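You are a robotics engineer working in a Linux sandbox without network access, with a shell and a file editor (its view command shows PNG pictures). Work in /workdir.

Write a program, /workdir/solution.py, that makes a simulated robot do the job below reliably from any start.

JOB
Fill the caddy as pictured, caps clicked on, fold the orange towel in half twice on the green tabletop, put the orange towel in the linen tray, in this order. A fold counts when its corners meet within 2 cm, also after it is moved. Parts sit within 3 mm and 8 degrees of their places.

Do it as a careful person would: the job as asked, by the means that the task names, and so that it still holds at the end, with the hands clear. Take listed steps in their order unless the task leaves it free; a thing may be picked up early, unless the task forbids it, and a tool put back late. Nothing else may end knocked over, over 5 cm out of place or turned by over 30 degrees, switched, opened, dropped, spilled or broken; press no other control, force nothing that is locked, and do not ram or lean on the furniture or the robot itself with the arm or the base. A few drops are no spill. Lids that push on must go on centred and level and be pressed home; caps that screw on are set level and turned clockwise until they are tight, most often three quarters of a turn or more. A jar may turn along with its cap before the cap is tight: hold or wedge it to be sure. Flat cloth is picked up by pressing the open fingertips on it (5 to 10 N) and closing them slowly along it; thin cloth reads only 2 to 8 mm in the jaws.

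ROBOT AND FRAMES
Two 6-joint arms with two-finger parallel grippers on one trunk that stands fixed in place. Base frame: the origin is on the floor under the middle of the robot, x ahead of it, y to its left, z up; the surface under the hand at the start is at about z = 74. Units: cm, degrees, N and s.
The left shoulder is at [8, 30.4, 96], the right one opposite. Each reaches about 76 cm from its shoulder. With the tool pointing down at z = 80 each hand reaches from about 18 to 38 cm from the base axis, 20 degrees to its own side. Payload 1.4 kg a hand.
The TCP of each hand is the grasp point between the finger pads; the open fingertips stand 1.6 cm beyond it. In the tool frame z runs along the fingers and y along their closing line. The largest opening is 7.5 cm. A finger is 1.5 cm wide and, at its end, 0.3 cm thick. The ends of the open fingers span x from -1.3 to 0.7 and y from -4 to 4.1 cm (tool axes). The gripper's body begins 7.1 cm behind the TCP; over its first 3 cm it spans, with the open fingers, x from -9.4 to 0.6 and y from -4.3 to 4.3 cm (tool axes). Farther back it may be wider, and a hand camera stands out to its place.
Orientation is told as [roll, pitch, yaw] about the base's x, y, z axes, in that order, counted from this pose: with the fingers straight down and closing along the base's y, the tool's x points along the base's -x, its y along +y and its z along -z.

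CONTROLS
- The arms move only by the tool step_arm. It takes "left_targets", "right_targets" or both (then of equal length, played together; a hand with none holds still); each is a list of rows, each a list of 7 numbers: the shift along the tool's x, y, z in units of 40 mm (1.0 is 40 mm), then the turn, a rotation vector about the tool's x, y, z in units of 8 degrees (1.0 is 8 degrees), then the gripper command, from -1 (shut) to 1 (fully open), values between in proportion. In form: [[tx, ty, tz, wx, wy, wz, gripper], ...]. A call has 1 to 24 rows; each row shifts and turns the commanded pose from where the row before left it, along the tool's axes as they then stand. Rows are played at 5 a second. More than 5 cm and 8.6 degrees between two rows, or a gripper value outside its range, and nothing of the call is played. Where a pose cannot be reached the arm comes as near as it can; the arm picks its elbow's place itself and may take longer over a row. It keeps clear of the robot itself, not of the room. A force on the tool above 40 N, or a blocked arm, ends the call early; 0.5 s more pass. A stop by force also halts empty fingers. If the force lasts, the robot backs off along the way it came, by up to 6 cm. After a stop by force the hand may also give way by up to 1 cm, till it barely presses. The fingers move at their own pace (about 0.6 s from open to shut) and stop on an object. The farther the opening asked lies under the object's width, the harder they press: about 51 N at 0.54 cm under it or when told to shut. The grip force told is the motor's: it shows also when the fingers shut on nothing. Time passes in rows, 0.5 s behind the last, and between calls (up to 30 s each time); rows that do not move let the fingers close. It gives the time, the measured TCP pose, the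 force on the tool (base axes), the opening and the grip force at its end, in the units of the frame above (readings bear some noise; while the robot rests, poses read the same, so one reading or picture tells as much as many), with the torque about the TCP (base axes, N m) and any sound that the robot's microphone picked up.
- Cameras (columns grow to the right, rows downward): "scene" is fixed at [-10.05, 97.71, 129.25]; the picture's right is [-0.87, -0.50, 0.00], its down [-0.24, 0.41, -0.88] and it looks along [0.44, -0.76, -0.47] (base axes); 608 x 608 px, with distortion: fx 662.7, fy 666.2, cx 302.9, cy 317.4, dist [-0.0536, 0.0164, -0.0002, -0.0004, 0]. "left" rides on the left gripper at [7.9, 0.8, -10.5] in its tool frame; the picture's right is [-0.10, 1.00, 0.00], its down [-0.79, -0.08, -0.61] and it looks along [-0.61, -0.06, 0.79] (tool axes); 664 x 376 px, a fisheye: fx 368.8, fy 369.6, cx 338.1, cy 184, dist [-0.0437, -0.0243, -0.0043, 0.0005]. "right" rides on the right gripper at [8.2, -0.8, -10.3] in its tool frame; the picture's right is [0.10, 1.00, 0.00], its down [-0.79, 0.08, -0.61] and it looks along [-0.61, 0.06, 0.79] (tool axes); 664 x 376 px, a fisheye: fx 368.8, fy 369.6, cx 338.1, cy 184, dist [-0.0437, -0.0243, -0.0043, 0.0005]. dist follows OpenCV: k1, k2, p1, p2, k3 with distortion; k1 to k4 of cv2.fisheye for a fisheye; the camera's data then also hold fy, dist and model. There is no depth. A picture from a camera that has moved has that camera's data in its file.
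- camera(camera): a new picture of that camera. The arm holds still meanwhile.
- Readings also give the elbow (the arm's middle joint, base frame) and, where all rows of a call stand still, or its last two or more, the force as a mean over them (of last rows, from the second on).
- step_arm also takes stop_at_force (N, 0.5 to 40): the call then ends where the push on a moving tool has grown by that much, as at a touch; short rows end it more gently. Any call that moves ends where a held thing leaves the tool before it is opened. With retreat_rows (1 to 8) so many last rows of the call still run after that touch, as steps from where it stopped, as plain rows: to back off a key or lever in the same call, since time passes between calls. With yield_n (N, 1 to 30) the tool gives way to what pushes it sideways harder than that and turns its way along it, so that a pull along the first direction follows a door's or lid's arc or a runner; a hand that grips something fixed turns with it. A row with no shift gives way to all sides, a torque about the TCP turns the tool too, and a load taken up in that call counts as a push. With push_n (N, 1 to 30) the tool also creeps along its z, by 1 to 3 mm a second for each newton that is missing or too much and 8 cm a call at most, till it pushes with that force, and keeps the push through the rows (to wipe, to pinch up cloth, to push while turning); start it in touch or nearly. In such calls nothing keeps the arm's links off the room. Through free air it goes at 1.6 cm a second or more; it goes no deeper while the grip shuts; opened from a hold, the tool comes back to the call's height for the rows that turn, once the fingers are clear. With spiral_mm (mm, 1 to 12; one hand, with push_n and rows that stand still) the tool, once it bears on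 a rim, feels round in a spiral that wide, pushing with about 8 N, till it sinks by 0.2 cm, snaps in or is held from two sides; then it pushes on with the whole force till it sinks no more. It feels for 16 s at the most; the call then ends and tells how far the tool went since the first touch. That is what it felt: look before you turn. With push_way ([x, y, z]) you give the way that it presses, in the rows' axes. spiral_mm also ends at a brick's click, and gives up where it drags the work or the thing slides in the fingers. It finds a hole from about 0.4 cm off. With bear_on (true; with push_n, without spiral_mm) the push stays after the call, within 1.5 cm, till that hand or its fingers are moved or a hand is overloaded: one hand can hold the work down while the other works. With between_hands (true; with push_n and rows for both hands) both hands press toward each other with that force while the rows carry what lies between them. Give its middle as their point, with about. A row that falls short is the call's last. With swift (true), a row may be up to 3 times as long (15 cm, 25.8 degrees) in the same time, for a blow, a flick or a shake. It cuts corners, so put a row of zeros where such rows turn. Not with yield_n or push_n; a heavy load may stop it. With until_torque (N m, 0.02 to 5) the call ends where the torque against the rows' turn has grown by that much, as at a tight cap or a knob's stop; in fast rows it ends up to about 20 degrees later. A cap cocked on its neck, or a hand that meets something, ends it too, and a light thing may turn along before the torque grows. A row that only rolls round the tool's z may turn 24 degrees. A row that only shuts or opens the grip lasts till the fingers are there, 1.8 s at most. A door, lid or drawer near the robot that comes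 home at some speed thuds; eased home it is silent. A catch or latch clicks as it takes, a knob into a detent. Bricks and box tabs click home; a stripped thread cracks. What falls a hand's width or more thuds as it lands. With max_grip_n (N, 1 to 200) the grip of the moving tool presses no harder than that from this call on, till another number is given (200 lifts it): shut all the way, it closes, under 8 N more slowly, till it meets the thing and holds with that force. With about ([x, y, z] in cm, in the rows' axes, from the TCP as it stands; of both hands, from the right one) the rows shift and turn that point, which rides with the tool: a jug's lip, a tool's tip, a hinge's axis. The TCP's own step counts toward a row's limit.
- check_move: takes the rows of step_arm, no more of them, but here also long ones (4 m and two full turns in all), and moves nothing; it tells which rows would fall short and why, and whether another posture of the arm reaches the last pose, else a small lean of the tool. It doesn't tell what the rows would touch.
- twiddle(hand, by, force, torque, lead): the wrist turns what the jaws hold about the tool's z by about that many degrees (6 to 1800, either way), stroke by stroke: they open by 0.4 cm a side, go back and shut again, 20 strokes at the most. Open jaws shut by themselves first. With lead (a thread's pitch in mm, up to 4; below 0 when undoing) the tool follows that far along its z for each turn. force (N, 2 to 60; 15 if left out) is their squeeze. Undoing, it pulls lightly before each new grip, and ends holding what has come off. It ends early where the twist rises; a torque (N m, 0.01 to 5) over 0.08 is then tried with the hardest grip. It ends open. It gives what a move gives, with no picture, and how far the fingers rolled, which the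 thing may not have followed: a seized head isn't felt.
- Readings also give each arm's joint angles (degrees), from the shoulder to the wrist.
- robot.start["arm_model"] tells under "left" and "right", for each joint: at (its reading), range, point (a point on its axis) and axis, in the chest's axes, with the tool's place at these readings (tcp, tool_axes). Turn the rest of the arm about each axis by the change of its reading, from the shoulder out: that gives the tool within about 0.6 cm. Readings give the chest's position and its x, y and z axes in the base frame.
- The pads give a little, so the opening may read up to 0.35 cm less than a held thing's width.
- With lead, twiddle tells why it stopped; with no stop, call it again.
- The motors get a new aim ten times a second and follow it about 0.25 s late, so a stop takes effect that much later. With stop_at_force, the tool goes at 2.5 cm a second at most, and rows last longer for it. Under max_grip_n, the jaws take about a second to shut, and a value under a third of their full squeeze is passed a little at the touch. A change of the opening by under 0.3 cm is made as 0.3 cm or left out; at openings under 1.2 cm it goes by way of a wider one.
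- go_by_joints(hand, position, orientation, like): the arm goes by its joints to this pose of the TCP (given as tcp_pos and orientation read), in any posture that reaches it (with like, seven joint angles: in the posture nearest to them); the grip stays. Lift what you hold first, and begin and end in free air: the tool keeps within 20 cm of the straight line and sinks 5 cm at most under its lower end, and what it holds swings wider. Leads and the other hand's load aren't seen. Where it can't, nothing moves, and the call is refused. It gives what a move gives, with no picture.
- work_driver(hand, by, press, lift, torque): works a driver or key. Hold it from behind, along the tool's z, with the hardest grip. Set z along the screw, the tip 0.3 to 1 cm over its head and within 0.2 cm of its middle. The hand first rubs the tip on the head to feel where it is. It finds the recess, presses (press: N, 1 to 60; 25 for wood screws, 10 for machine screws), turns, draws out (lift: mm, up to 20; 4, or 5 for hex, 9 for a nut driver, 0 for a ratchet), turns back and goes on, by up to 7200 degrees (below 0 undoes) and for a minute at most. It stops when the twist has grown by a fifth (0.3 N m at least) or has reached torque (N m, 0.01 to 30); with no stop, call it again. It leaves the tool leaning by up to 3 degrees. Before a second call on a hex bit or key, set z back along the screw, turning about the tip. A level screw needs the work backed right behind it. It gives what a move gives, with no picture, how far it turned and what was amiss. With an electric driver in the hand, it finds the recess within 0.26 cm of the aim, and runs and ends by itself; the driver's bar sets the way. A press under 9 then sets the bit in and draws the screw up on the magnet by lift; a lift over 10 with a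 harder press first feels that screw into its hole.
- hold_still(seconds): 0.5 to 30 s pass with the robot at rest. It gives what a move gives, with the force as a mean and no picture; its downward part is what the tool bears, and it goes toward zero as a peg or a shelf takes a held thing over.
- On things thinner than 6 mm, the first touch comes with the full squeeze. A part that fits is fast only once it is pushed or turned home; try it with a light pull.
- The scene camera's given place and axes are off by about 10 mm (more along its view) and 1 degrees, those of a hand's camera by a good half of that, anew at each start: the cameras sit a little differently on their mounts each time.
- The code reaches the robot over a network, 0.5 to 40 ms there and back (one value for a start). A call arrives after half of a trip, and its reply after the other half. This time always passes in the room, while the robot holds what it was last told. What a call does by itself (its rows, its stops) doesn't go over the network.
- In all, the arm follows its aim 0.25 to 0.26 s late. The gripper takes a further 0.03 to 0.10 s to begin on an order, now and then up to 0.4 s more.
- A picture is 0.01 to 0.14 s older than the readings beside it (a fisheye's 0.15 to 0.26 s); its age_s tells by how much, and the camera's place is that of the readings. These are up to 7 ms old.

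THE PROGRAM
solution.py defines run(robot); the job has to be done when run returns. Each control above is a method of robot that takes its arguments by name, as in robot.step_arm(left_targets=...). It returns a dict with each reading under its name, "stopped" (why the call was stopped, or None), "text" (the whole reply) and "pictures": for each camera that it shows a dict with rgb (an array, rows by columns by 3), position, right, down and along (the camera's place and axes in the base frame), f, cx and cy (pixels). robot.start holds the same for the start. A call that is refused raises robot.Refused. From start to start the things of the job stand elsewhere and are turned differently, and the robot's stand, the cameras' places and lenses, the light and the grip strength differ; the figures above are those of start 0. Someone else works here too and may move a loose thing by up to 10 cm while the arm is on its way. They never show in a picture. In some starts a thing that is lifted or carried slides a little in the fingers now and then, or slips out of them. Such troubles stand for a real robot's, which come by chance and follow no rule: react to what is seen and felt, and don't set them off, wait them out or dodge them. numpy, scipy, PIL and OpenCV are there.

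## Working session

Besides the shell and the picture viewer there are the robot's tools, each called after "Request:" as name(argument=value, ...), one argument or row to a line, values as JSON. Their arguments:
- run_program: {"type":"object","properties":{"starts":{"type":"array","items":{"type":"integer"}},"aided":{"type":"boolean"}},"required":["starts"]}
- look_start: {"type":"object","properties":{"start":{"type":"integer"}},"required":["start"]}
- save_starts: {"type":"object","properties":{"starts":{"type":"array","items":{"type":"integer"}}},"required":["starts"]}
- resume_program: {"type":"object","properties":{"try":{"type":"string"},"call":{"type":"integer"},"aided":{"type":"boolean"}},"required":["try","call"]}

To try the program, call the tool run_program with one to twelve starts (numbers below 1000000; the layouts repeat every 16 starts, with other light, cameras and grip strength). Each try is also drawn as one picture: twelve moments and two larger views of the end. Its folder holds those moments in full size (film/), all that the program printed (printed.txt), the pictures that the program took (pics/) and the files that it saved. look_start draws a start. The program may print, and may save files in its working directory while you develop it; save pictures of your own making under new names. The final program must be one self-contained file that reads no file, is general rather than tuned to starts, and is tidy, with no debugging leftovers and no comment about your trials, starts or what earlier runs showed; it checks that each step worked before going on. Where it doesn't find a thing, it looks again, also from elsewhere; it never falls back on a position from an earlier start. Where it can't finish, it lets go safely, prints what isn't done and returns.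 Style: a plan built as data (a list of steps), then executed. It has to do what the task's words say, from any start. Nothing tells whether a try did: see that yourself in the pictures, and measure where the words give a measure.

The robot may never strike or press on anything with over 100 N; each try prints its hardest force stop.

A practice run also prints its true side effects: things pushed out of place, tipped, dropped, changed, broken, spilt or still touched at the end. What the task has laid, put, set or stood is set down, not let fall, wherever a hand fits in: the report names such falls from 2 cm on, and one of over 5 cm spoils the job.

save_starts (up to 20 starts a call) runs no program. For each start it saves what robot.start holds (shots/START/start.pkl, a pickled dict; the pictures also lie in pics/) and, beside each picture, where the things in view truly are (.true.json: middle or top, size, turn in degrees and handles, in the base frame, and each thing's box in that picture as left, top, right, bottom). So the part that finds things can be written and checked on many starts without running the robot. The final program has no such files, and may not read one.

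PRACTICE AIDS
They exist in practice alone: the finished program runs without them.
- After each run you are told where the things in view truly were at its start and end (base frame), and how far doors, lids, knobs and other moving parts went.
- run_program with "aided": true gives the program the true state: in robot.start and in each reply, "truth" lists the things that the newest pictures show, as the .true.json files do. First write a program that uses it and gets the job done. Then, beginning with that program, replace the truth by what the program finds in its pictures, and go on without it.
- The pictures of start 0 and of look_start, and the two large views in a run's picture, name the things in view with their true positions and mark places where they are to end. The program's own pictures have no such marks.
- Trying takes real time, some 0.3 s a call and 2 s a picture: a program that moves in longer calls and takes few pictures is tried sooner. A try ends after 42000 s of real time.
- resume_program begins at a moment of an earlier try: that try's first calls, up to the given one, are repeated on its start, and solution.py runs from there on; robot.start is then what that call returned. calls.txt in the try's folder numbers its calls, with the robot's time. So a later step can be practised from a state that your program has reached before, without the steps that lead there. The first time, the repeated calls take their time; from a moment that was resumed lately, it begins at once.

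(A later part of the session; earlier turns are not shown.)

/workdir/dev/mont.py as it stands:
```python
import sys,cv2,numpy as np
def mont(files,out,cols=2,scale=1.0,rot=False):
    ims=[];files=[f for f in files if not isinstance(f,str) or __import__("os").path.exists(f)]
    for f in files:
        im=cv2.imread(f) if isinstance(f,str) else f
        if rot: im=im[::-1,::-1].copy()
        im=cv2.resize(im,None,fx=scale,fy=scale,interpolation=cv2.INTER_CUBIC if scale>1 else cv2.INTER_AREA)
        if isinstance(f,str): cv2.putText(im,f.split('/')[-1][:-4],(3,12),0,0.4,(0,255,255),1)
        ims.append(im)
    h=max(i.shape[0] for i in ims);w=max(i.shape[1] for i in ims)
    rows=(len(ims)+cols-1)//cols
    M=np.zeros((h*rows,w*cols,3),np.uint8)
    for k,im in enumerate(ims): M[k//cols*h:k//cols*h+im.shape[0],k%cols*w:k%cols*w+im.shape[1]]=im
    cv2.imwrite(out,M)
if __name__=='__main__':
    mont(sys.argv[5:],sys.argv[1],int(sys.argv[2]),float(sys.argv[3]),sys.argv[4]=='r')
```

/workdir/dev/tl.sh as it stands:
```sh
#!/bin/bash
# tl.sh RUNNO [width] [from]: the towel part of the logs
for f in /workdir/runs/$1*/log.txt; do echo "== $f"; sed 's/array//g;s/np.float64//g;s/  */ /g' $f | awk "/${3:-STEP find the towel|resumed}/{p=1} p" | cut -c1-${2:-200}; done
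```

```bash
cd /workdir; dev/tl.sh 073 230
```

```text
== /workdir/runs/073_start50/log.txt
 [89 c262] STEP find the towel
 [99 c283] benches [(([35., -9.]), 0, (2.4)), (([26., -8.]), 5, (2.7))] [ 40.28 -14.27 74. ] [ 51.48 -44.82 7.04]
 [99 c283] STEP slide the tray aside
 [101 c288] tray [ 51.53 -44.78] 7.044873319121252 [50.5, -45.3, 76.2]
 [101 c288] tray wall 0.3
 [102 c295] tray [ 51.57 -53.42] 6.524434531508589 [50.2, -54.2, 76.2]
 [103 c297] benches [(([ 35., -10.]), 0, (3.1)), (([ 29., -10.]), 10, (2.1))] [ 40.28 -14.27 74. ] [ 51.57 -53.42 6.52]
 [103 c297] STEP stand the coin holder aside
 [106 c303] took 0.91 [3.26 1.94 0.25] [ -0.08 -4.6 -19.8 ] [ 0. -5. 0.93] [-0.08 0. 0.01]
 [109 c313] STEP spread the towel
 [113 c323] corners left [30.5 -9. ] [([32.2, -6.4], 109, 0.73, -60), ([29.7, -10.4], 110, 0.92, -4)]
 [114 c325] corners left [32.22 -6.44] [([31.7, -6.7], 115, 1.3, -68)]
 [114 c325] pinched left [35.04 -9.39] -115 0 0.72
 [114 c325] s0 one hand MAX 11.0 31.8 -16.3 111.7 | 33.0 -14.8 82.4 | 28.1 -5.9 93.3 | 31.3 -10.3 132.2 sides 29.4 14.9 39.3 21.4 open 0.11 L 30.4 -7.0 132.0 0.65 R 28.4 -42.1 97.5 7.45
 [114 c325] trailed 21.7 35.9 75.7 | 29.5 3.8 74.4 | 35.4 18.9 74.3 | 31.0 44.4 80.3 sides 33.1 16.2 26.6 13.4 open 0.4 L 30.2 46.6 82.7 0.65 R 28.4 -42.1 97.5 7.45
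 [117 c340] pinched right [26.5 7.79] -13 5 0.65
 [117 c340] span 47.36982917045514 46.053210498667234
 [117 c340] s1 hang 23.2 8.4 82.4 | 24.5 -34.6 102.6 | 29.6 -26.7 89.9 | 21.0 10.9 101.3 sides 47.5 15.8 40.2 19.2 open 0.23 L 22.9 12.1 103.0 0.61 R 23.0 -32.7 102.8 0.61
 [117 c340] s2 laid 41.8 8.1 74.3 | 51.5 -32.1 77.3 | 53.8 -27.4 74.3 | 48.4 8.5 76.3 sides 41.5 6.0 36.4 6.9 open 0.38 L 50.2 9.9 78.1 0.61 R 50.2 -29.8 78.0 0.61
 [118 c357] corners left [33. 11.] [([41.8, 8.5], 91, 0.23, -24)]
 [119 c359] corners left [41.84 8.46] [([41.5, 8.6], 89, 0.19, -24)]
 [119 c359] pinched left [45.6 8.6] -69 0 0.42
 [120 c367] corners right [ 33. -31.] []
 [121 c369] corners right [ 41. -26.] [([47.3, -32.7], 123, 1.2, 50)]
 [121 c369] s3 one hand MAX 10.7 30.1 -7.8 130.8 | 27.5 -4.9 90.7 | 37.1 -9.7 80.3 | 27.7 -6.9 108.4 sides 40.3 14.9 29.8 22.5 open 0.11 L 30.6 -7.1 132.1 0.42 R 28.5 -42.1 97.5 7.45
 [121 c369] trailed 30.1 46.8 82.6 | 30.3 14.7 74.3 | 33.9 -3.5 74.3 | 26.8 32.2 74.3 sides 33.2 18.6 36.4 17.1 open 0.5 L 30.0 46.6 82.8 0.42 R 28.5 -42.1 97.5 7.45
 [124 c381] pinched right [37.12 0.17] 14 -5 0.34
 [124 c381] span 60.251498001121675 58.60800769500421
 [124 c381] s4 hang 24.0 18.7 99.6 | 20.9 -25.6 81.0 | 19.2 -40.3 100.1 | 24.8 3.2 78.9 sides 48.1 24.2 48.7 25.9 open 0.19 L 23.6 17.9 100.1 0.38 R 23.2 -38.8 100.0 0.34
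 [124 c381] s5 laid 50.9 10.4 78.1 | 34.9 -25.2 74.4 | 46.3 -32.7 78.5 | 35.9 4.0 74.3 sides 39.2 14.2 38.4 16.7 open 0.52 L 50.6 9.9 78.3 0.38 R 50.0 -30.5 78.0 0.34
 [125 c400] corners left [33. 11.] [([35.9, 4.2], 96, 0.42, -17)]
 [126 c402] corners left [35.87 4.24] [([35.6, 4.3], 97, 0.27, -17)]
 [126 c402] pinched left [39.69 4.53] -66 0 0.42
 [126 c402] span 49.06010492868797 46.81703672855501
 [126 c402] s6 hang 29.2 12.9 78.6 | 19.1 -14.3 89.4 | 19.0 -34.6 102.7 | 23.5 13.6 103.0 sides 31.0 24.3 48.4 25.1 open 0.22 L 23.2 12.3 103.3 0.38 R 23.0 -33.3 103.1 0.34
 [126 c402] s7 laid 34.3 13.9 75.1 | 43.1 -16.3 74.7 | 46.6 -32.2 78.3 | 50.8 10.7 78.5 sides 31.5 16.7 43.1 17.1 open 0.36 L 50.6 9.6 78.5 0.38 R 50.2 -29.9 77.9 0.34
 [127 c421] corners left [33. 11.] []
 [128 c423] corners left [41. 6.] []
 [128 c423] s8 one hand MAX 9.6 25.2 16.7 77.6 | 30.7 8.8 109.8 | 23.5 7.3 131.5 | 26.6 13.4 86.1 sides 33.6 22.9 45.9 9.2 open 0.09 L 30.2 43.9 97.4 7.49 R 24.1 9.2 133.3 0.3
 [128 c423] trailed 31.9 14.0 76.1 | 45.5 -28.3 74.3 | 54.5 -37.1 83.1 | 37.4 -5.8 74.3 sides 44.5 15.4 36.7 20.6 open 0.48 L 30.2 43.9 97.4 7.49 R 55.8 -33.5 83.2 0.3
 [131 c435] pinched left [34.31 11.3 ] 19 -5 0.3
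 [131 c435] span 60.21563850770033 58.6421686548777
 [131 c435] s9 hang 21.2 16.7 102.0 | 20.1 -26.0 80.4 | 19.5 -40.4 99.6 | 23.2 3.3 78.0 sides 47.9 24.0 48.9 27.6 open 0.18 L 23.3 17.7 100.2 0.19 R 22.9 -38.7 99.8 0.3
 [131 c435] s10 laid 48.0 8.3 80.2 | 33.4 -25.7 74.7 | 48.1 -32.9 79.0 | 33.4 3.1 74.3 sides 37.4 16.9 39.2 16.6 open 0.54 L 50.0 10.0 78.3 0.19 R 50.2 -30.4 78.2 0.3
 [132 c453] corners right [ 33. -31.] [([34.0, -25.1], 99, 0.52, 11)]
 [133 c455] corners right [ 34.05 -25.07] [([34.1, -25.1], 99, 0.35, 12)]
 [133 c455] pinched right [ 38.17 -25.59] 61 0 0.34
 [133 c455] span 50.349065495874136 47.63499173257613
 [133 c455] s11 hang 20.7 12.3 105.3 | 22.2 -33.6 105.3 | 18.6 -35.6 76.8 | 23.3 13.6 77.0 sides 45.9 28.8 49.4 28.4 open 0.17 L 23.0 12.8 103.4 0.19 R 23.4 -33.6 103.2 0.3
 [133 c455] s12 laid 48.9 7.7 79.9 | 49.5 -30.6 80.1 | 27.9 -35.0 74.3 | 29.7 14.3 74.3 sides 38.3 22.8 49.3 21.1 open 0.81 L 50.5 9.9 78.2 0.19 R 50.2 -29.9 78.0 0.3
 [134 c474] corners right [ 33. -31.] [([28.7, -34.8], 90, 0.26, 47)]
 [135 c476] corners right [ 28.7 -34.77] [([28.7, -34.7], 91, 0.24, 47)]
 [135 c476] pinched right [ 32.43 -33.01] 92 0 0.46
 [136 c484] corners left [33. 11.] [([28.9, 13.4], 94, 0.3, -44)]
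 [137 c486] corners left [28.89 13.44] [([28.6, 13.4], 94, 0.23, -44)]
 [137 c486] pinched left [32.37 11.83] -91 0 0.42
 [137 c486] span 49.89705212371432 46.961054314553955
 [137 c486] STEP fold the towel once
 [137 c486] s13 hang 43.1 18.0 77.7 | 49.8 -30.8 76.9 | 49.3 -30.5 104.0 | 41.9 17.0 103.7 sides 49.3 27.1 48.1 26.0 open 0.1 L 41.8 16.3 103.8 0.42 R 49.8 -29.5 103.6 0.42
 [137 c486] s14 back 40.8 16.6 74.3 | 49.4 -31.8 74.3 | 38.4 -33.0 81.3 | 32.0 14.6 80.9 sides 49.2 13.1 48.0 11.2 open 0.58 L 31.9 13.5 81.0 0.42 R 39.0 -32.0 80.8 0.42
 [138 c499] corners left [39.47 16.98] [([40.4, 17.1], 95, 0.35, -123)]
 [139 c500] corners right [ 48.07 -31.77] [([50.0, -31.2], 90, 0.22, 144)]
 [140 c502] corners left [40.41 17.11] [([40.4, 17.2], 95, 0.35, -124)]
 [141 c503] corners right [ 49.98 -31.21] [([50.1, -31.3], 89, 0.2, 145)]
 [143 c506] there 41.2 16.4 74.6 | 49.5 -31.7 74.3 | 45.6 -31.7 76.3 | 37.6 15.8 75.8 sides 48.8 4.4 48.2 3.8 open 0.51 L 37.4 14.9 75.8 0.42 R 46.1 -30.7 75.8 0.42
 [143 c506] s15 folded 41.1 16.8 74.3 | 49.4 -31.7 74.3 | 48.6 -32.0 75.3 | 41.5 16.6 75.7 sides 49.2 1.3 49.1 1.5 open 0.52 L 39.4 16.9 78.4 5.97 R 49.3 -30.9 78.7 5.97
 [143 c506] STEP fold the towel again
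 [144 c512] rectangle [38.73 -8.4 74. ] [ 0.15 -0.99 0. ] (52.494052655881646, 16.34638988550422) 0.8175149803871443
 [145 c514] end right [ 42.51 -32.86] 66 34 [([-0.31, -0.14, 0.02]), ([7.65, 7.7 , 7.75])]
 [145 c514] pinched right [ 41.88 -27.46] 9 0 0.84
 [146 c522] end right [34.95 16.06] 61 34 [([-0.82, -0.79, -0.69]), ([-7.2 , -7.15, -7. ])]
 [147 c524] end right [34.72 15.23] 60 34 [([-0.02, 0.02, 0.12]), ([-7.82, -7.74, -7.49])]
 [147 c524] s16 across MAX 2.1 40.9 15.5 74.3 | 41.8 15.6 77.3 | 40.9 17.3 75.1 | 41.5 15.3 75.0 sides 3.1 2.9 2.1 0.9 open 0.27 L 30.3 44.0 97.6 7.49 R 34.5 13.6 78.8 6.5
 [147 c524] STEP put the towel in the tray
 [148 c531] rectangle [37.32 4.46 74. ] [ 0.24 -0.97 0. ] (26.97891782879665, 18.12636959667046) 0.8205020850630127
 [150 c535] end right [40.32 -7.55] 65 34 [([0.03, 0.47, 1. ]), ([7.31, 7.39, 7.63])]
 [150 c535] pinched right [39.05 -2.89] 14 0 1.41
 [150 c535] spine MAX 2.0 41.1 15.6 74.3 | 41.9 15.7 77.3 | 41.0 17.3 75.0 | 41.7 15.4 75.0 sides 3.1 2.9 2.0 0.9 open 0.24 L 30.3 44.0 97.6 7.49 R 39.0 -2.6 76.2 1.41
 [150 c535] s17 over MAX 4.7 63.8 -58.0 82.4 | 68.4 -59.0 86.0 | 66.4 -56.8 82.6 | 65.9 -57.5 83.8 sides 5.9 4.5 1.5 2.6 open 0.09 L 30.3 44.0 97.6 7.49 R 64.4 -51.7 103.0 1.29
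 [150 c535] s18 in tray MAX 3.5 59.9 -58.6 74.7 | 59.5 -60.7 77.4 | 62.2 -58.4 75.5 | 59.9 -58.9 75.6 sides 3.4 4.0 2.4 0.9 open 0.26 L 30.3 44.0 97.6 7.49 R 41.8 -55.1 79.4 5.51
 [151 c552] lying [-13.83 -10.31 0. ] [13.26 9.13 0. ]
 [151 c552] STEP put the tray back
 [152 c554] tray [ 51.47 -53.49] 6.670948728569002 [50.2, -54.2, 76.2]
 [152 c554] tray wall 0.3
 [153 c561] tray [ 51.29 -45.19] 6.842985103651741 [50.1, -45.9, 76.2]
 [153 c561] STEP put the coin holder back
 [156 c568] took 2.93 [1.57 3.69 0.34] [ -0.15 -9.6 -19.51] [ 0. -10. 0.92] [-0.24 0.08 -0.2 ]
 [159 c579] STEP take the hands away
 [159 c579] ## left: []
== /workdir/runs/073_start55/log.txt
 [134 c409] STEP find the towel
 [144 c430] benches [(([37., -8.]), -5, (2.5)), (([31., -4.]), 0, (5.5))] [ 54.79 -10.84 74. ] [ 46.39 -45.85 0.6 ]
 [144 c430] STEP slide the tray aside
 [146 c435] tray [ 46.39 -45.82] 0.5866316277460868 [47.6, -45.5, 76.2]
 [146 c435] tray wall 0.29
 [147 c442] tray [ 46.52 -54.58] 0.6611868767525807 [47.8, -54.3, 76.2]
 [148 c444] benches [(([ 36., -12.]), 0, (5.5)), (([31., -7.]), 0, (5.5))] [ 54.79 -10.84 74. ] [ 46.52 -54.58 0.66]
 [148 c444] STEP stand the coin holder aside
 [149 c446] ## coin holder: it does not show where it was
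 [150 c449] ## coin holder: it does not show where it was
 [151 c452] ## coin holder: it does not show where it was
 [152 c455] ## coin holder: it does not show where it was
 [153 c458] ## coin holder: it does not show where it was
 [154 c461] ## coin holder: it does not show where it was
 [154 c461] ## stand the coin holder aside: the coin holder could not be moved
 [154 c461] shift_holder:1483 < make_room:1493 < <lambda>:2490 < attempt:2504
 [154 c461] STEP spread the towel
 [158 c473] corners left [49. 5.] []
 [159 c475] pinched left [52.71 -1.59] -5 -15 0.68
 [159 c475] s0 one hand 29.6 -4.1 112.0 | 36.6 -13.3 80.5 | 32.4 -1.9 87.0 | 35.1 -4.4 128.0 sides 33.6 13.8 41.2 16.9 open 0.13 L 34.5 -5.1 131.9 0.68 R 28.3 -42.2 97.5 7.46
 [159 c475] trailed 40.0 37.9 74.3 | 34.3 1.1 74.3 | 40.5 21.3 74.3 | 44.8 51.5 81.7 sides 37.2 21.1 31.4 16.2 open 0.57 L 45.4 47.9 82.7 0.68 R 28.3 -42.2 97.5 7.46
 [162 c490] pinched right [33.69 5.22] -5 -5 0.42
 [162 c490] span 55.24103225526252 53.92732245642311
 [162 c490] s1 hang 24.6 3.2 80.3 | 24.9 -38.3 100.3 | 22.0 -24.2 79.4 | 21.3 15.3 98.9 sides 46.1 25.4 44.1 22.4 open 0.29 L 24.4 13.6 100.2 0.65 R 24.2 -38.4 100.1 0.42
 [162 c490] s2 laid 39.0 2.9 74.3 | 51.9 -32.3 78.6 | 32.7 -24.2 74.3 | 48.2 9.4 76.5 sides 37.7 21.3 37.1 11.5 open 0.54 L 51.2 7.7 78.1 0.65 R 51.2 -32.4 78.1 0.42
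 [163 c507] corners left [34. 9.] [([38.7, 2.4], 90, 0.26, -8)]
 [164 c509] corners left [38.68 2.38] [([38.5, 2.5], 89, 0.18, -8)]
 [164 c509] pinched left [42.38 3.62] -53 0 0.39
 [164 c509] span 47.21049754565105 45.84793036954036
 [164 c509] s3 hang 24.6 11.2 102.9 | 24.3 -34.6 103.4 | 23.6 -17.5 84.9 | 22.4 12.3 85.7 sides 45.8 25.2 29.8 17.4 open 0.23 L 24.2 10.2 103.2 0.39 R 23.7 -34.6 103.2 0.42
 [164 c509] s4 laid 51.9 9.2 78.0 | 51.9 -31.8 78.6 | 45.1 -17.9 74.3 | 42.3 11.2 74.3 sides 41.0 16.1 29.2 10.5 open 0.38 L 51.4 7.8 78.1 0.39 R 51.2 -31.8 78.1 0.42
 [165 c527] corners left [34. 9.] []
 [166 c529] corners left [42. 4.] [([45.3, 13.0], 101, 0.61, -103)]
 [166 c529] s5 one hand 23.9 3.6 89.1 | 30.6 6.5 131.2 | 36.5 4.1 105.3 | 36.4 10.5 77.6 sides 42.7 26.7 28.4 18.3 open 0.13 L 30.4 44.1 97.8 7.49 R 30.3 6.8 132.0 0.39
 [166 c529] trailed 40.0 -10.1 74.3 | 55.0 -38.1 83.3 | 41.9 -35.2 74.3 | 37.8 6.6 74.8 sides 33.0 16.2 42.0 16.9 open 0.5 L 30.4 44.1 97.8 7.49 R 54.4 -38.8 83.0 0.39
 [169 c541] pinched left [40.93 5.75] 26 -5 0.47
 [169 c541] span 56.93792506583286 55.35814544318816
 [169 c541] s6 hang 27.1 0.6 77.7 | 24.7 -39.2 100.2 | 21.4 -22.8 80.9 | 22.2 14.1 99.6 sides 45.8 25.5 41.4 26.2 open 0.28 L 24.7 14.1 100.3 0.47 R 24.0 -39.3 100.0 0.42
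 [169 c541] s7 laid 36.5 0.7 74.3 | 51.8 -32.3 78.6 | 34.0 -22.7 74.3 | 48.5 8.4 76.8 sides 36.6 20.7 34.4 14.5 open 0.54 L 50.8 7.8 77.7 0.47 R 51.1 -32.4 78.1 0.42
 [170 c558] corners right [ 34. -33.] []
 [171 c560] corners right [ 42. -28.] [([32.7, -22.4], 94, 0.32, 6)]
 [172 c562] corners right [ 32.73 -22.45] [([32.8, -22.3], 95, 0.31, 6)]
 [172 c562] pinched right [ 36.76 -23.38] 54 0 0.42
 [172 c562] span 44.416053565180405 42.28811419169207
 [172 c562] s8 hang 29.3 13.6 77.8 | 24.3 -35.0 77.3 | 25.3 -34.3 102.9 | 21.8 8.6 102.4 sides 48.9 25.6 43.0 26.2 open 0.15 L 24.1 8.3 103.4 0.47 R 24.1 -32.8 103.2 0.42
 [172 c562] s9 laid 34.2 14.6 74.3 | 33.3 -34.4 75.5 | 52.6 -33.2 78.1 | 49.3 8.5 77.5 sides 49.0 19.5 41.8 16.6 open 0.73 L 51.5 7.8 78.4 0.47 R 51.3 -31.9 78.1 0.42
 [173 c580] corners right [ 34. -33.] [([32.5, -34.7], 109, 0.88, 52)]
 [174 c582] corners right [ 42. -28.] []
 [174 c582] s10 one hand 41.6 -15.1 110.2 | 31.1 -2.1 80.0 | 32.1 -6.3 88.4 | 34.6 -5.1 128.8 sides 34.5 9.4 40.5 22.2 open 0.12 L 34.3 -5.0 131.8 0.44 R 28.0 -42.1 97.4 7.49
 [174 c582] trailed 47.4 32.9 74.3 | 32.3 3.4 74.3 | 40.0 20.1 74.5 | 44.6 50.4 82.4 sides 33.1 18.4 31.6 19.5 open 0.46 L 45.8 48.1 83.0 0.44 R 28.0 -42.1 97.4 7.49
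 [177 c594] pinched right [33.5 6.15] -4 -5 0.44
 [177 c594] span 54.69721863005439 53.11988135098052
 [177 c594] s11 hang 25.4 0.8 76.8 | 23.5 -38.0 100.2 | 19.6 -24.3 81.9 | 21.8 13.4 99.4 sides 45.3 23.2 41.6 26.1 open 0.26 L 24.2 13.2 100.2 0.44 R 23.9 -38.0 100.1 0.44
 [177 c594] s12 laid 36.0 1.4 74.3 | 50.8 -32.4 78.7 | 35.8 -24.0 74.3 | 48.8 8.3 77.1 sides 37.2 17.7 34.9 14.8 open 0.53 L 51.0 7.5 78.0 0.44 R 51.3 -32.4 78.2 0.44
 [178 c611] corners left [34. 9.] [([35.7, 0.9], 97, 0.37, -10)]
 [179 c613] corners left [35.67 0.86] [([35.5, 0.9], 97, 0.3, -9)]
 [179 c613] pinched left [39.48 1.63] -58 0 0.42
 [179 c613] span 45.992318953349404 44.5482201415809
 [179 c613] s13 hang 24.3 11.1 102.8 | 23.1 -34.0 103.0 | 17.9 -15.3 89.3 | 29.7 10.1 78.2 sides 45.1 23.8 30.1 25.2 open 0.26 L 23.9 9.6 103.1 0.42 R 23.7 -34.0 103.1 0.44
 [179 c613] s14 laid 51.9 9.8 78.2 | 50.7 -31.9 78.7 | 40.2 -15.2 74.3 | 36.6 10.4 75.3 sides 41.7 20.2 25.9 15.6 open 0.39 L 51.5 8.0 78.2 0.42 R 51.2 -31.9 78.2 0.44
 [180 c631] corners left [34. 9.] []
 [181 c633] corners left [42. 4.] []
 [181 c633] s15 one hand 32.8 11.1 88.4 | 30.3 6.1 130.5 | 40.6 2.1 109.5 | 28.1 12.0 79.1 sides 42.5 23.7 34.3 10.5 open 0.12 L 30.1 44.1 97.7 7.49 R 30.2 6.5 132.4 0.44
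 [181 c633] trailed 46.0 -11.5 74.3 | 54.5 -39.2 83.5 | 49.4 -38.3 74.3 | 29.8 4.8 74.3 sides 30.4 10.6 47.3 23.0 open 0.39 L 30.1 44.1 97.7 7.49 R 54.7 -39.2 83.2 0.44
 [184 c645] pinched left [32.13 2.08] 44 -5 0.31
 [184 c645] span 59.7468989968197 57.69356444416285
 [184 c645] s16 hang 27.4 -0.4 78.2 | 23.4 -40.3 100.3 | 17.8 -26.4 82.0 | 24.5 15.4 100.2 sides 45.8 23.7 46.1 27.2 open 0.27 L 24.1 15.4 100.3 0.29 R 23.8 -40.4 100.0 0.44
 [184 c645] s17 laid 37.9 -0.3 74.3 | 50.9 -32.3 78.8 | 35.5 -26.5 74.3 | 51.4 8.0 78.2 sides 34.8 17.1 38.2 16.3 open 0.52 L 51.0 7.7 78.2 0.29 R 51.3 -32.3 78.2 0.44
 [185 c664] corners right [ 34. -33.] [([34.4, -26.3], 96, 0.4, 6)]
 [186 c666] corners right [ 34.44 -26.31] [([34.3, -26.2], 97, 0.29, 6)]
 [186 c666] pinched right [ 38.25 -27.16] 55 0 0.29
 [186 c666] ## spread the towel: the towel will not spread
 [186 c666] spread:2303 < attempt:2504
 [186 c666] STEP put the tray back
 [187 c675] tray [ 46.53 -54.63] 0.792069763808243 [47.8, -54.3, 76.2]
 [187 c675] tray wall 0.29
 [188 c682] tray [ 46.4 -46.4] 1.1664730591721622 [47.6, -46.1, 76.2]
 [188 c682] STEP put the coin holder back
 [189 c685] ## coin holder: it does not show where it was
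 [190 c688] ## coin holder: it does not show where it was
 [191 c691] ## coin holder: it does not show where it was
 [192 c694] ## coin holder: it does not show where it was
 [193 c697] ## coin holder: it does not show where it was
 [194 c700] ## coin holder: it does not show where it was
 [194 c700] ## put the coin holder back: the coin holder could not be moved
 [194 c700] shift_holder:1483 < put_back:1498 < attempt:2504
 [194 c700] STEP take the hands away
 [194 c700] ## left: ['stand the coin holder aside', 'spread the towel', 'fold the towel once', 'fold the towel again', 'put the towel in the tray', 'put the coin holder back']
```

View /workdir/runs/073_start50/film.png

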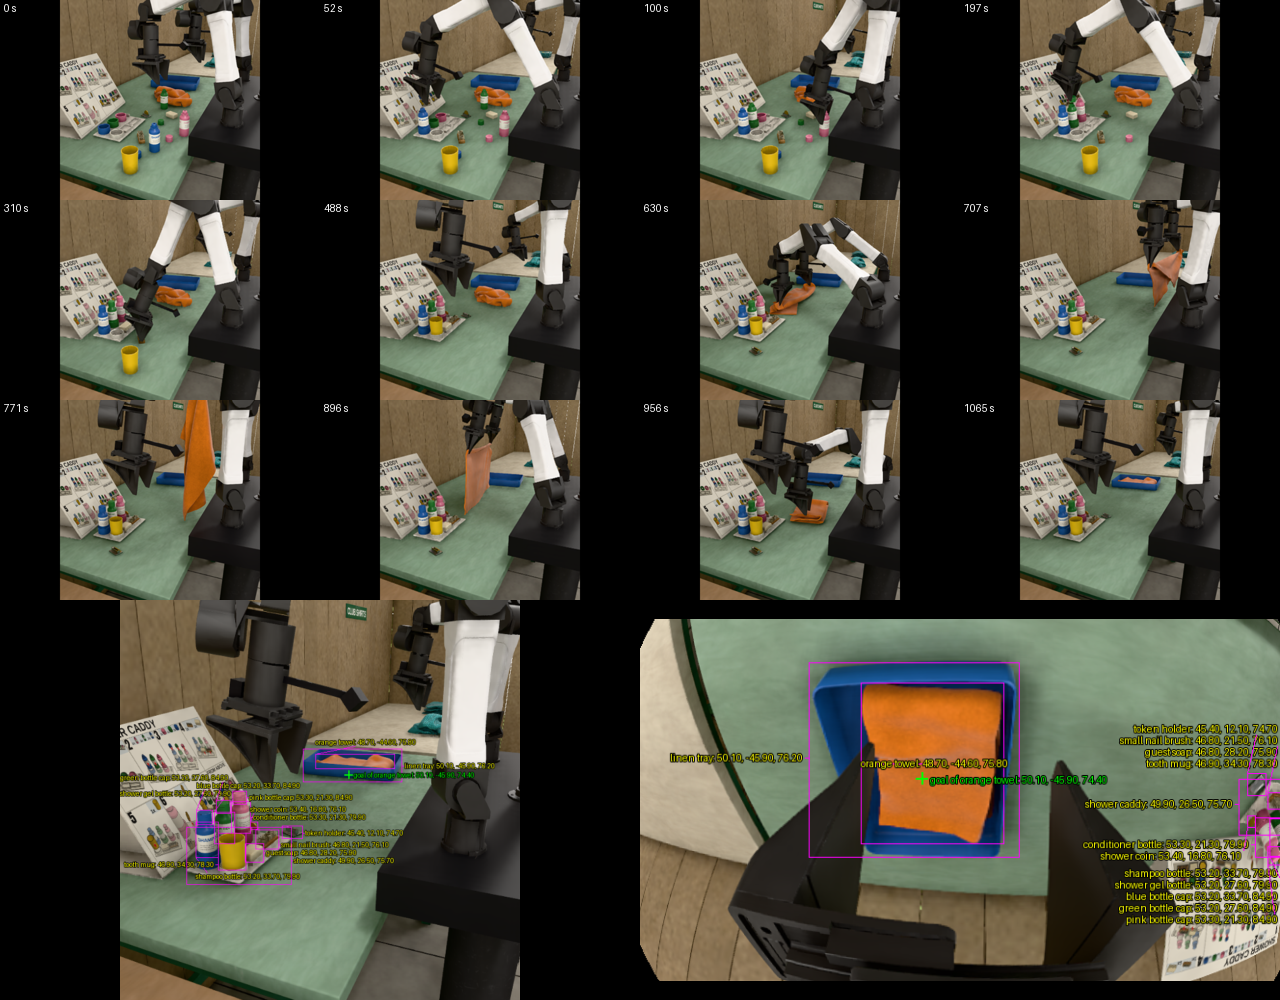

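```bash
cd /workdir; cat dev/mm.py; python3 dev/mm.py 073_start50 3 0.8 r144 r145 r146 r147 r148 r150 r151 r152 r153
```

```text
"""mm.py RUNNO COLS SCALE r4 s2 ... : montage of hand (upright) and cropped scene pictures"""
import sys,glob;sys.path.insert(0,'/workdir/dev')
from mont import mont
import cv2
R=glob.glob('/workdir/runs/%s*/'%sys.argv[1])[0];ims=[]
for k in sys.argv[4:]:
    im=cv2.imread(R+'%s%03d.%s'%(k[0].lower(),int(k[1:]),'jpg' if k[0]=='o' else 'png'))
    if im is None: continue
    im=im[::-1,::-1].copy() if k[0]=='r' else im if k[0]=='o' else cv2.resize(im[0:344] if k[0]=='S' else im[130:400,70:547],(664,376))
    cv2.putText(im,k,(3,16),0,0.6,(0,255,255),1);ims.append(im)
mont(ims,'/workdir/v/m.png',int(sys.argv[2]),float(sys.argv[3]))
```

View /workdir/v/m.png

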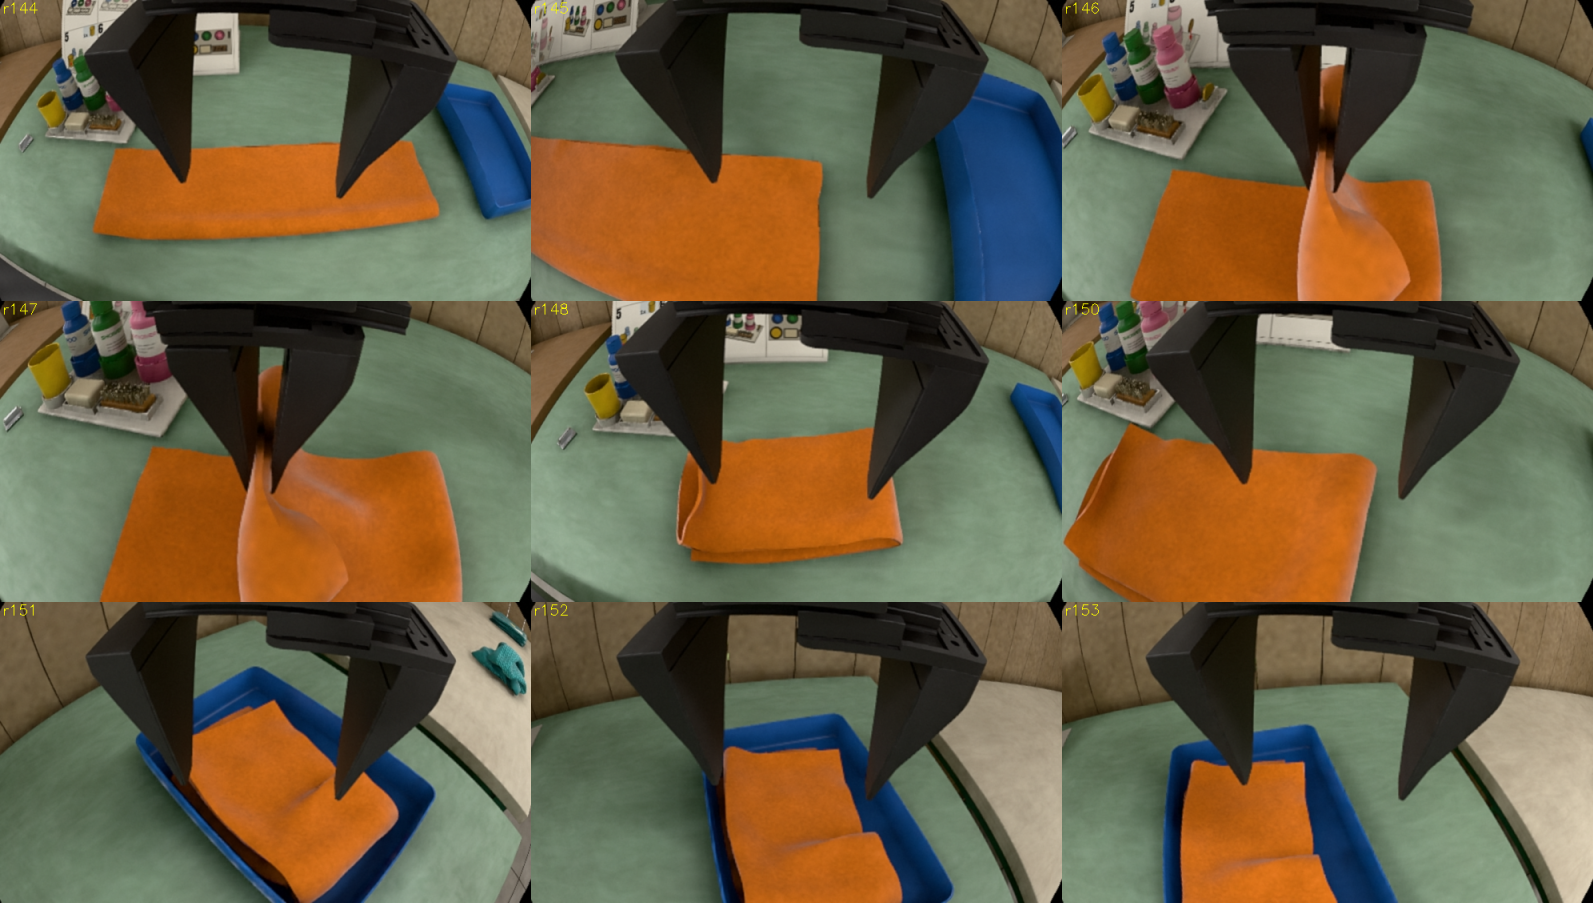

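```bash
cd /workdir && python3 dev/mm.py 073_start50 3 0.8 r125 r132 r127 && cp v/m.png v/m1.png && python3 dev/mm.py 073_start55 3 0.8 r163 r171 r178 r185 r173 r174 && python3 -c "
import cv2,numpy as np
cv2.imwrite('v/m.png',np.vstack([cv2.imread('v/m1.png'),cv2.imread('v/m.png')]))"
```

```text
(no output)
```

View /workdir/v/m.png

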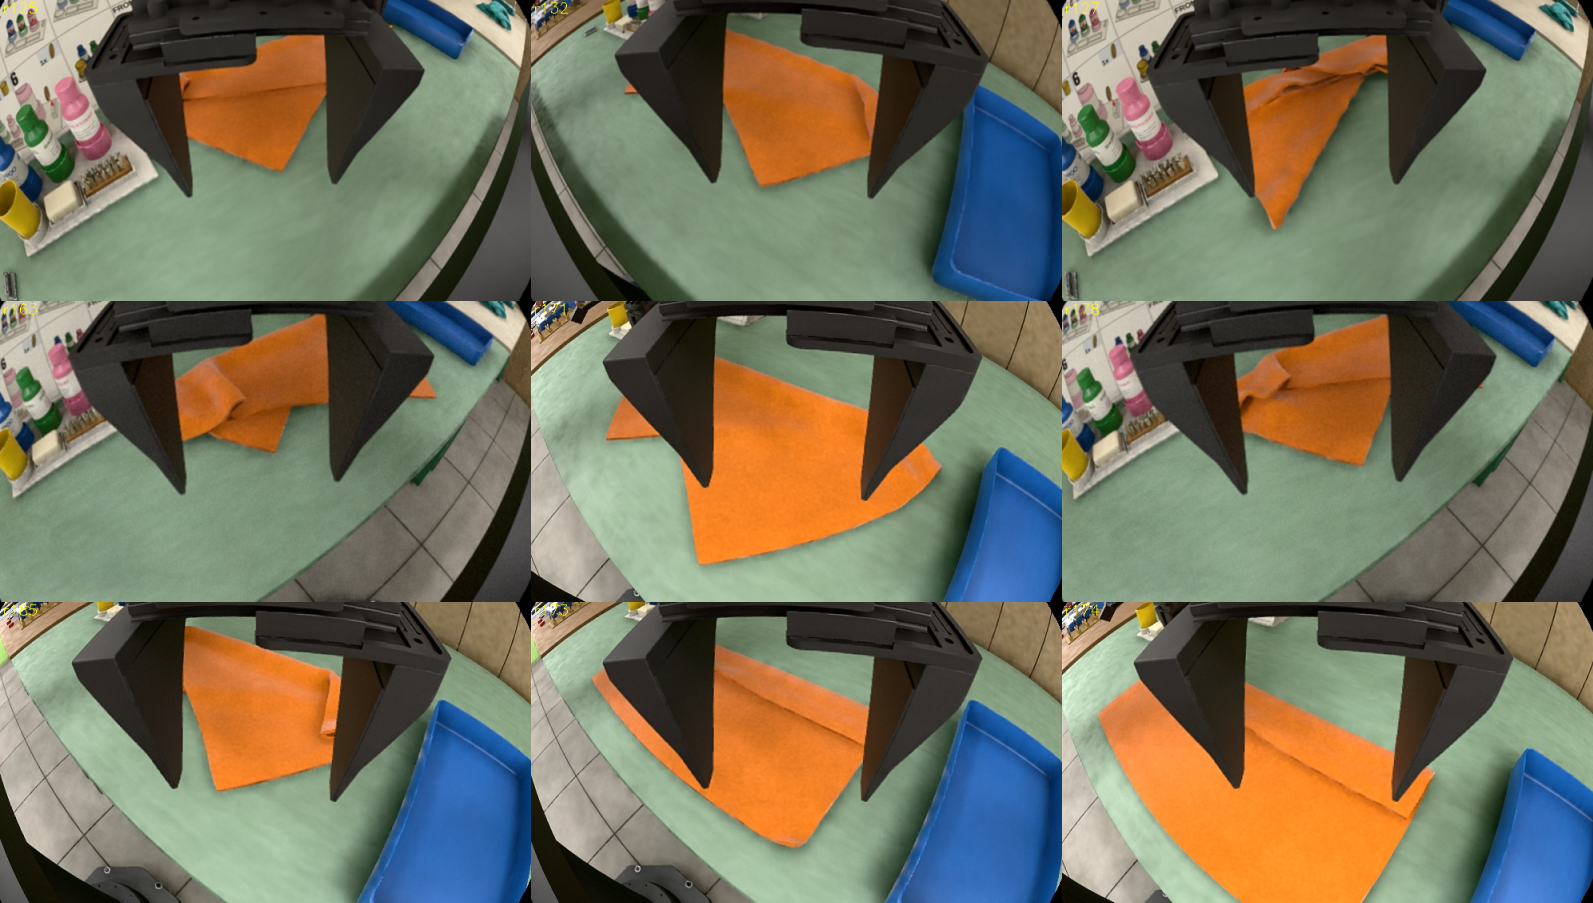

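```bash
cd /workdir; python3 dev/mm.py 073_start55 3 0.8 o149 o150 o152; sed -n 215,354p src/60_parts.py; grep -n "coin" runs/073_start55/log.txt | head
```

```text
    def carrying_level(self):
        return max(CRUISE, CRUISE - 2.5 + self.arm.pose()[2, 3] - self.thing.pose()[2, 3])

    def leant(self, shift, leaning):
        """The thing's pose in its seat's frame, for a shift of its toe and a share of its lean."""
        return pose(vec(*self.seat.toe) + shift, rot(np.radians(self.seat.lean) * leaning)) @ pose(-vec(*self.seat.toe))

    def upright(self):
        """How the thing will be turned in its seat."""
        R = (self.hold.place @ inverse(self.hold.pick))[:3, :3]
        return R if self.thing.name == "coin" else turn_z(bearing(R[:, 0]))

    def hand_for(self, shift, leaning=0.0):
        seated = self.base.pose() @ pose(self.seat.at) @ self.leant(shift, leaning) @ pose(R=self.upright())
        return seated @ inverse(self.thing.offset)

    def foot(self):
        """Where the thing is, from its seat."""
        return apply(inverse(self.base.pose()), self.thing.pose()[:3, 3]) - self.seat.at

    def lower(self, shift, leaning=0.0, step=0.4, rest=0):
        self.rig.creep(self.arm, self.hand_for(shift, leaning), self.thing.offset[:3, 3], step, rest=rest)

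    def bring(self):
        self.rig.travel(self.arm, self.hand_for((0, 0, self.seat.depth + 3.0)), self.carrying_level())
        note("bring", [t.name for t in self.look(self.scene.caddy) if t.seated or t is self.scene.caddy])

    def insert(self):
        """Lower the thing into its seat. It goes in toe first, is drawn against the wall and stood up.

        Where it meets the rim, lift it, look again and try a little aside. A touch from below turns the wrist
        forward, so what is not drawn in is offered a little short.
        """
        arm, rim, way = self.arm, self.seat.depth * UP, vec(*self.seat.draw)
        probe, short = max(-0.1, self.seat.depth - 1.5) * UP, 0.0 if way.any() else -0.2
        for peck in PECKS:
            aside = vec(short, peck, 0)
            start = aside - 0.38 * way + rim
            self.lower(start + UP, 1, 0.7, rest=2)
            self.look()
            self.lower(start + 0.35 * UP, 1)
            if way.any():
                poses = [self.hand_for(aside + slide * way + rim - dip * UP, lean) for slide, dip, lean in TOE_FIRST]
                self.rig.play({arm: arm.along(poses + [self.hand_for(aside + 0.08 * way + probe)])}, rest=2)
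            else:
                self.rig.trim(arm, self.hand_for(start + 0.15 * UP), self.thing.offset[:3, 3], 0.16)
                self.lower(aside + probe, step=0.3, rest=2)
            self.look()
            x, y, z = self.foot()
            note("peck", aside, "seen", self.foot(), round(tilt_of(self.thing.pose()), 1), arm.force)
            sunk, tilt = self.seat.depth - z, tilt_of(self.thing.pose() @ pose(R=self.upright().T))
            if sunk > 0.9 or (sunk > 0.45 and math.hypot(x, y) < 0.5 and tilt < 4):
                if probe[2] > 0:
                    self.lower(vec(x, y, -0.1))
                return
            short = float(np.clip(short - 0.15 * np.sign(x) * (abs(x) > 0.45), -0.5, 0.2))
            self.lower(aside + rim + 1.8 * UP, step=0.8)
        raise Trouble("it does not go in")

    def press(self):
        """Press straight down, harder and harder. Returns whether it clicked."""
        rig, arm = self.rig, self.arm
        rig.heard, rest = "", arm.here
        rig.set_jaws([arm], 0.0, max_grip_n=45)
        try:
            for push in (8, 14, 20, 25, 30, 34):
                rig.play({arm: [rest] * 2}, push=-push * UP, rest=2)
                note("press", push, self.foot(), arm.force, rig.heard)
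                if clicked(rig.heard):
                    break
            rig.play({arm: [rest] * 3})
        except Stopped as stop:
            print(f"{self.thing.name}: {stop}")
        return clicked(rig.heard)

    def release(self, holder, offset):
        self.thing.put_on(holder, offset)
        self.rig.set_jaws([self.arm], min(WIDEST, self.arm.width + 0.7), rest=3)
        self.rig.rise(self.arm, max(CRUISE, self.arm.pose()[2, 3] + 5))

    def check(self, fast):
        """See that the thing sits in its place. One that lies on the rim stays known as it lies there."""
        thing = self.thing
        middle = apply(thing.pose(), (0, 0, thing.height / 2))
        for pitch, yaw in ((-15, 0), (-10, -45), (-10, 45)):
            self.rig.travel(self.arm, vantage(self.scene, self.arm, middle, CRUISE, pitch, yaw), CRUISE, WIDEST)
            if self.spots(thing):
                x, y, z = self.foot()
                note("check", self.foot(), round(tilt_of(thing.pose()), 1), thing.offset[:3, 0], fast)
                astray = math.hypot(x, y) > 0.35 + 0.3 * self.seat.depth or z > 0.2 + 0.23 * self.seat.depth
                if not fast and (astray or tilt_of(thing.pose()) > 6):
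                    raise Trouble("it sits askew")
                break
        else:
            note("check failed")
        if self.seat.clicks and not fast:
            raise Trouble("it has not clicked")
        thing.put_on(self.base, pose(self.seat.at), seated=True)

    def set_down(self):
        """Put what the hand holds where it is at home."""
        rig, arm, thing = self.rig, self.arm, self.thing
        holder, offset, place = self.home
        try:
            rig.travel(arm, shifted(place @ inverse(thing.offset), 4 * UP), self.carrying_level())
            self.scene.measure_held(self.scene.look(arm), thing)
            rig.move(arm, shifted(place @ inverse(thing.offset), -0.15 * UP), 0.5, rest=1)
        except Trouble as trouble:
            print(f"{thing.name}: {trouble}")
        if holder is None:
            self.scene.forget(thing, (*thing.pose()[:2, 3], bearing(thing.pose()[:3, 0])), 0.4, 4.0)
        self.release(holder, offset)

    def recover(self):
        """Leave the hand empty and high. What it still holds is set down where it came from."""
        rig, arm, thing = self.rig, self.arm, self.thing
        if self.scene.held_by(arm) and self.is_holding():
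            self.set_down()
            return
        if self.scene.held_by(arm):
            thing.hints = [vec(*thing.pose()[:2, 3], 0)]
            thing.lose()
        rig.set_jaws([arm], max(arm.width, self.hold.opening) if self.hold else WIDEST)
        rig.rise(arm, CRUISE)


BOTTLE_GRIP = Grip(6.6, PAD, {None: 3.8}, 20, 1.2, -10)
CAP_GRIP = Grip(1.3, PAD, {None: 2.7}, 25, 1.0, -10)
ASIDE = Seat("coin holder", None, None, Grip(1.1, PAD + (0, 0, 0.3), {0: 0.9}, 15, 1.8, -5), 0.0)
SEATS = [*(Seat(f"{name} bottle", "caddy", (*at, FLOOR), BOTTLE_GRIP, 2.57, (-1.89, 0, 0), (0, -9, 0), (-1, 0, 0))
           for name, at in RINGS.items()),
         *(Seat(f"{name} cap", f"{name} bottle", (0, 0, COLLAR), CAP_GRIP, 1.16, (-0.95, 0, 0), (0, -9, 0), (1, 0, 0), True)
           for name in RINGS),
         Seat("soap", "caddy", (*SOAP_DISH, FLOOR), Grip(2.3, PAD, {0: 5.0, 90: 3.4}, 15, 1.0, -28), 0.87,
              (-1.7, 2.5, 0), (-8, -12.5, 0), (-1, 0.7, 0)),
         Seat("brush", "caddy", (*BRUSH_DISH, FLOOR), Grip(2.3, PAD, {0: 6.4, 90: 2.4}, 15, 1.0, -28), 0.87,
              (-1.2, 3.2, 0), (-6.3, -17, 0), (-1, 0.7, 0)),
         Seat("mug", "caddy", (*MUG_RING, FLOOR), Grip(5.6, PAD, {None: 4.85}, 12, 1.2, -20), 1.57,
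              (-2.15, 0, 0), (0, -7, 0), (-1, 0, 0)),
         Seat("coin", "caddy", (*SLOT, FLOOR + 1.3), Grip(0.0, PAD + (0.4, 0, 1.05), {0: 0.2}, 15, 1.0, -15), 1.22)]
94:  [126 c387] STEP seat the coin
106:  [148 c444] STEP stand the coin holder aside
107:  [149 c446] ## coin holder: it does not show where it was
108:  [150 c449] ## coin holder: it does not show where it was
109:  [151 c452] ## coin holder: it does not show where it was
110:  [152 c455] ## coin holder: it does not show where it was
111:  [153 c458] ## coin holder: it does not show where it was
112:  [154 c461] ## coin holder: it does not show where it was
113:  [154 c461] ## stand the coin holder aside: the coin holder could not be moved
176:  [188 c682] STEP put the coin holder back
```

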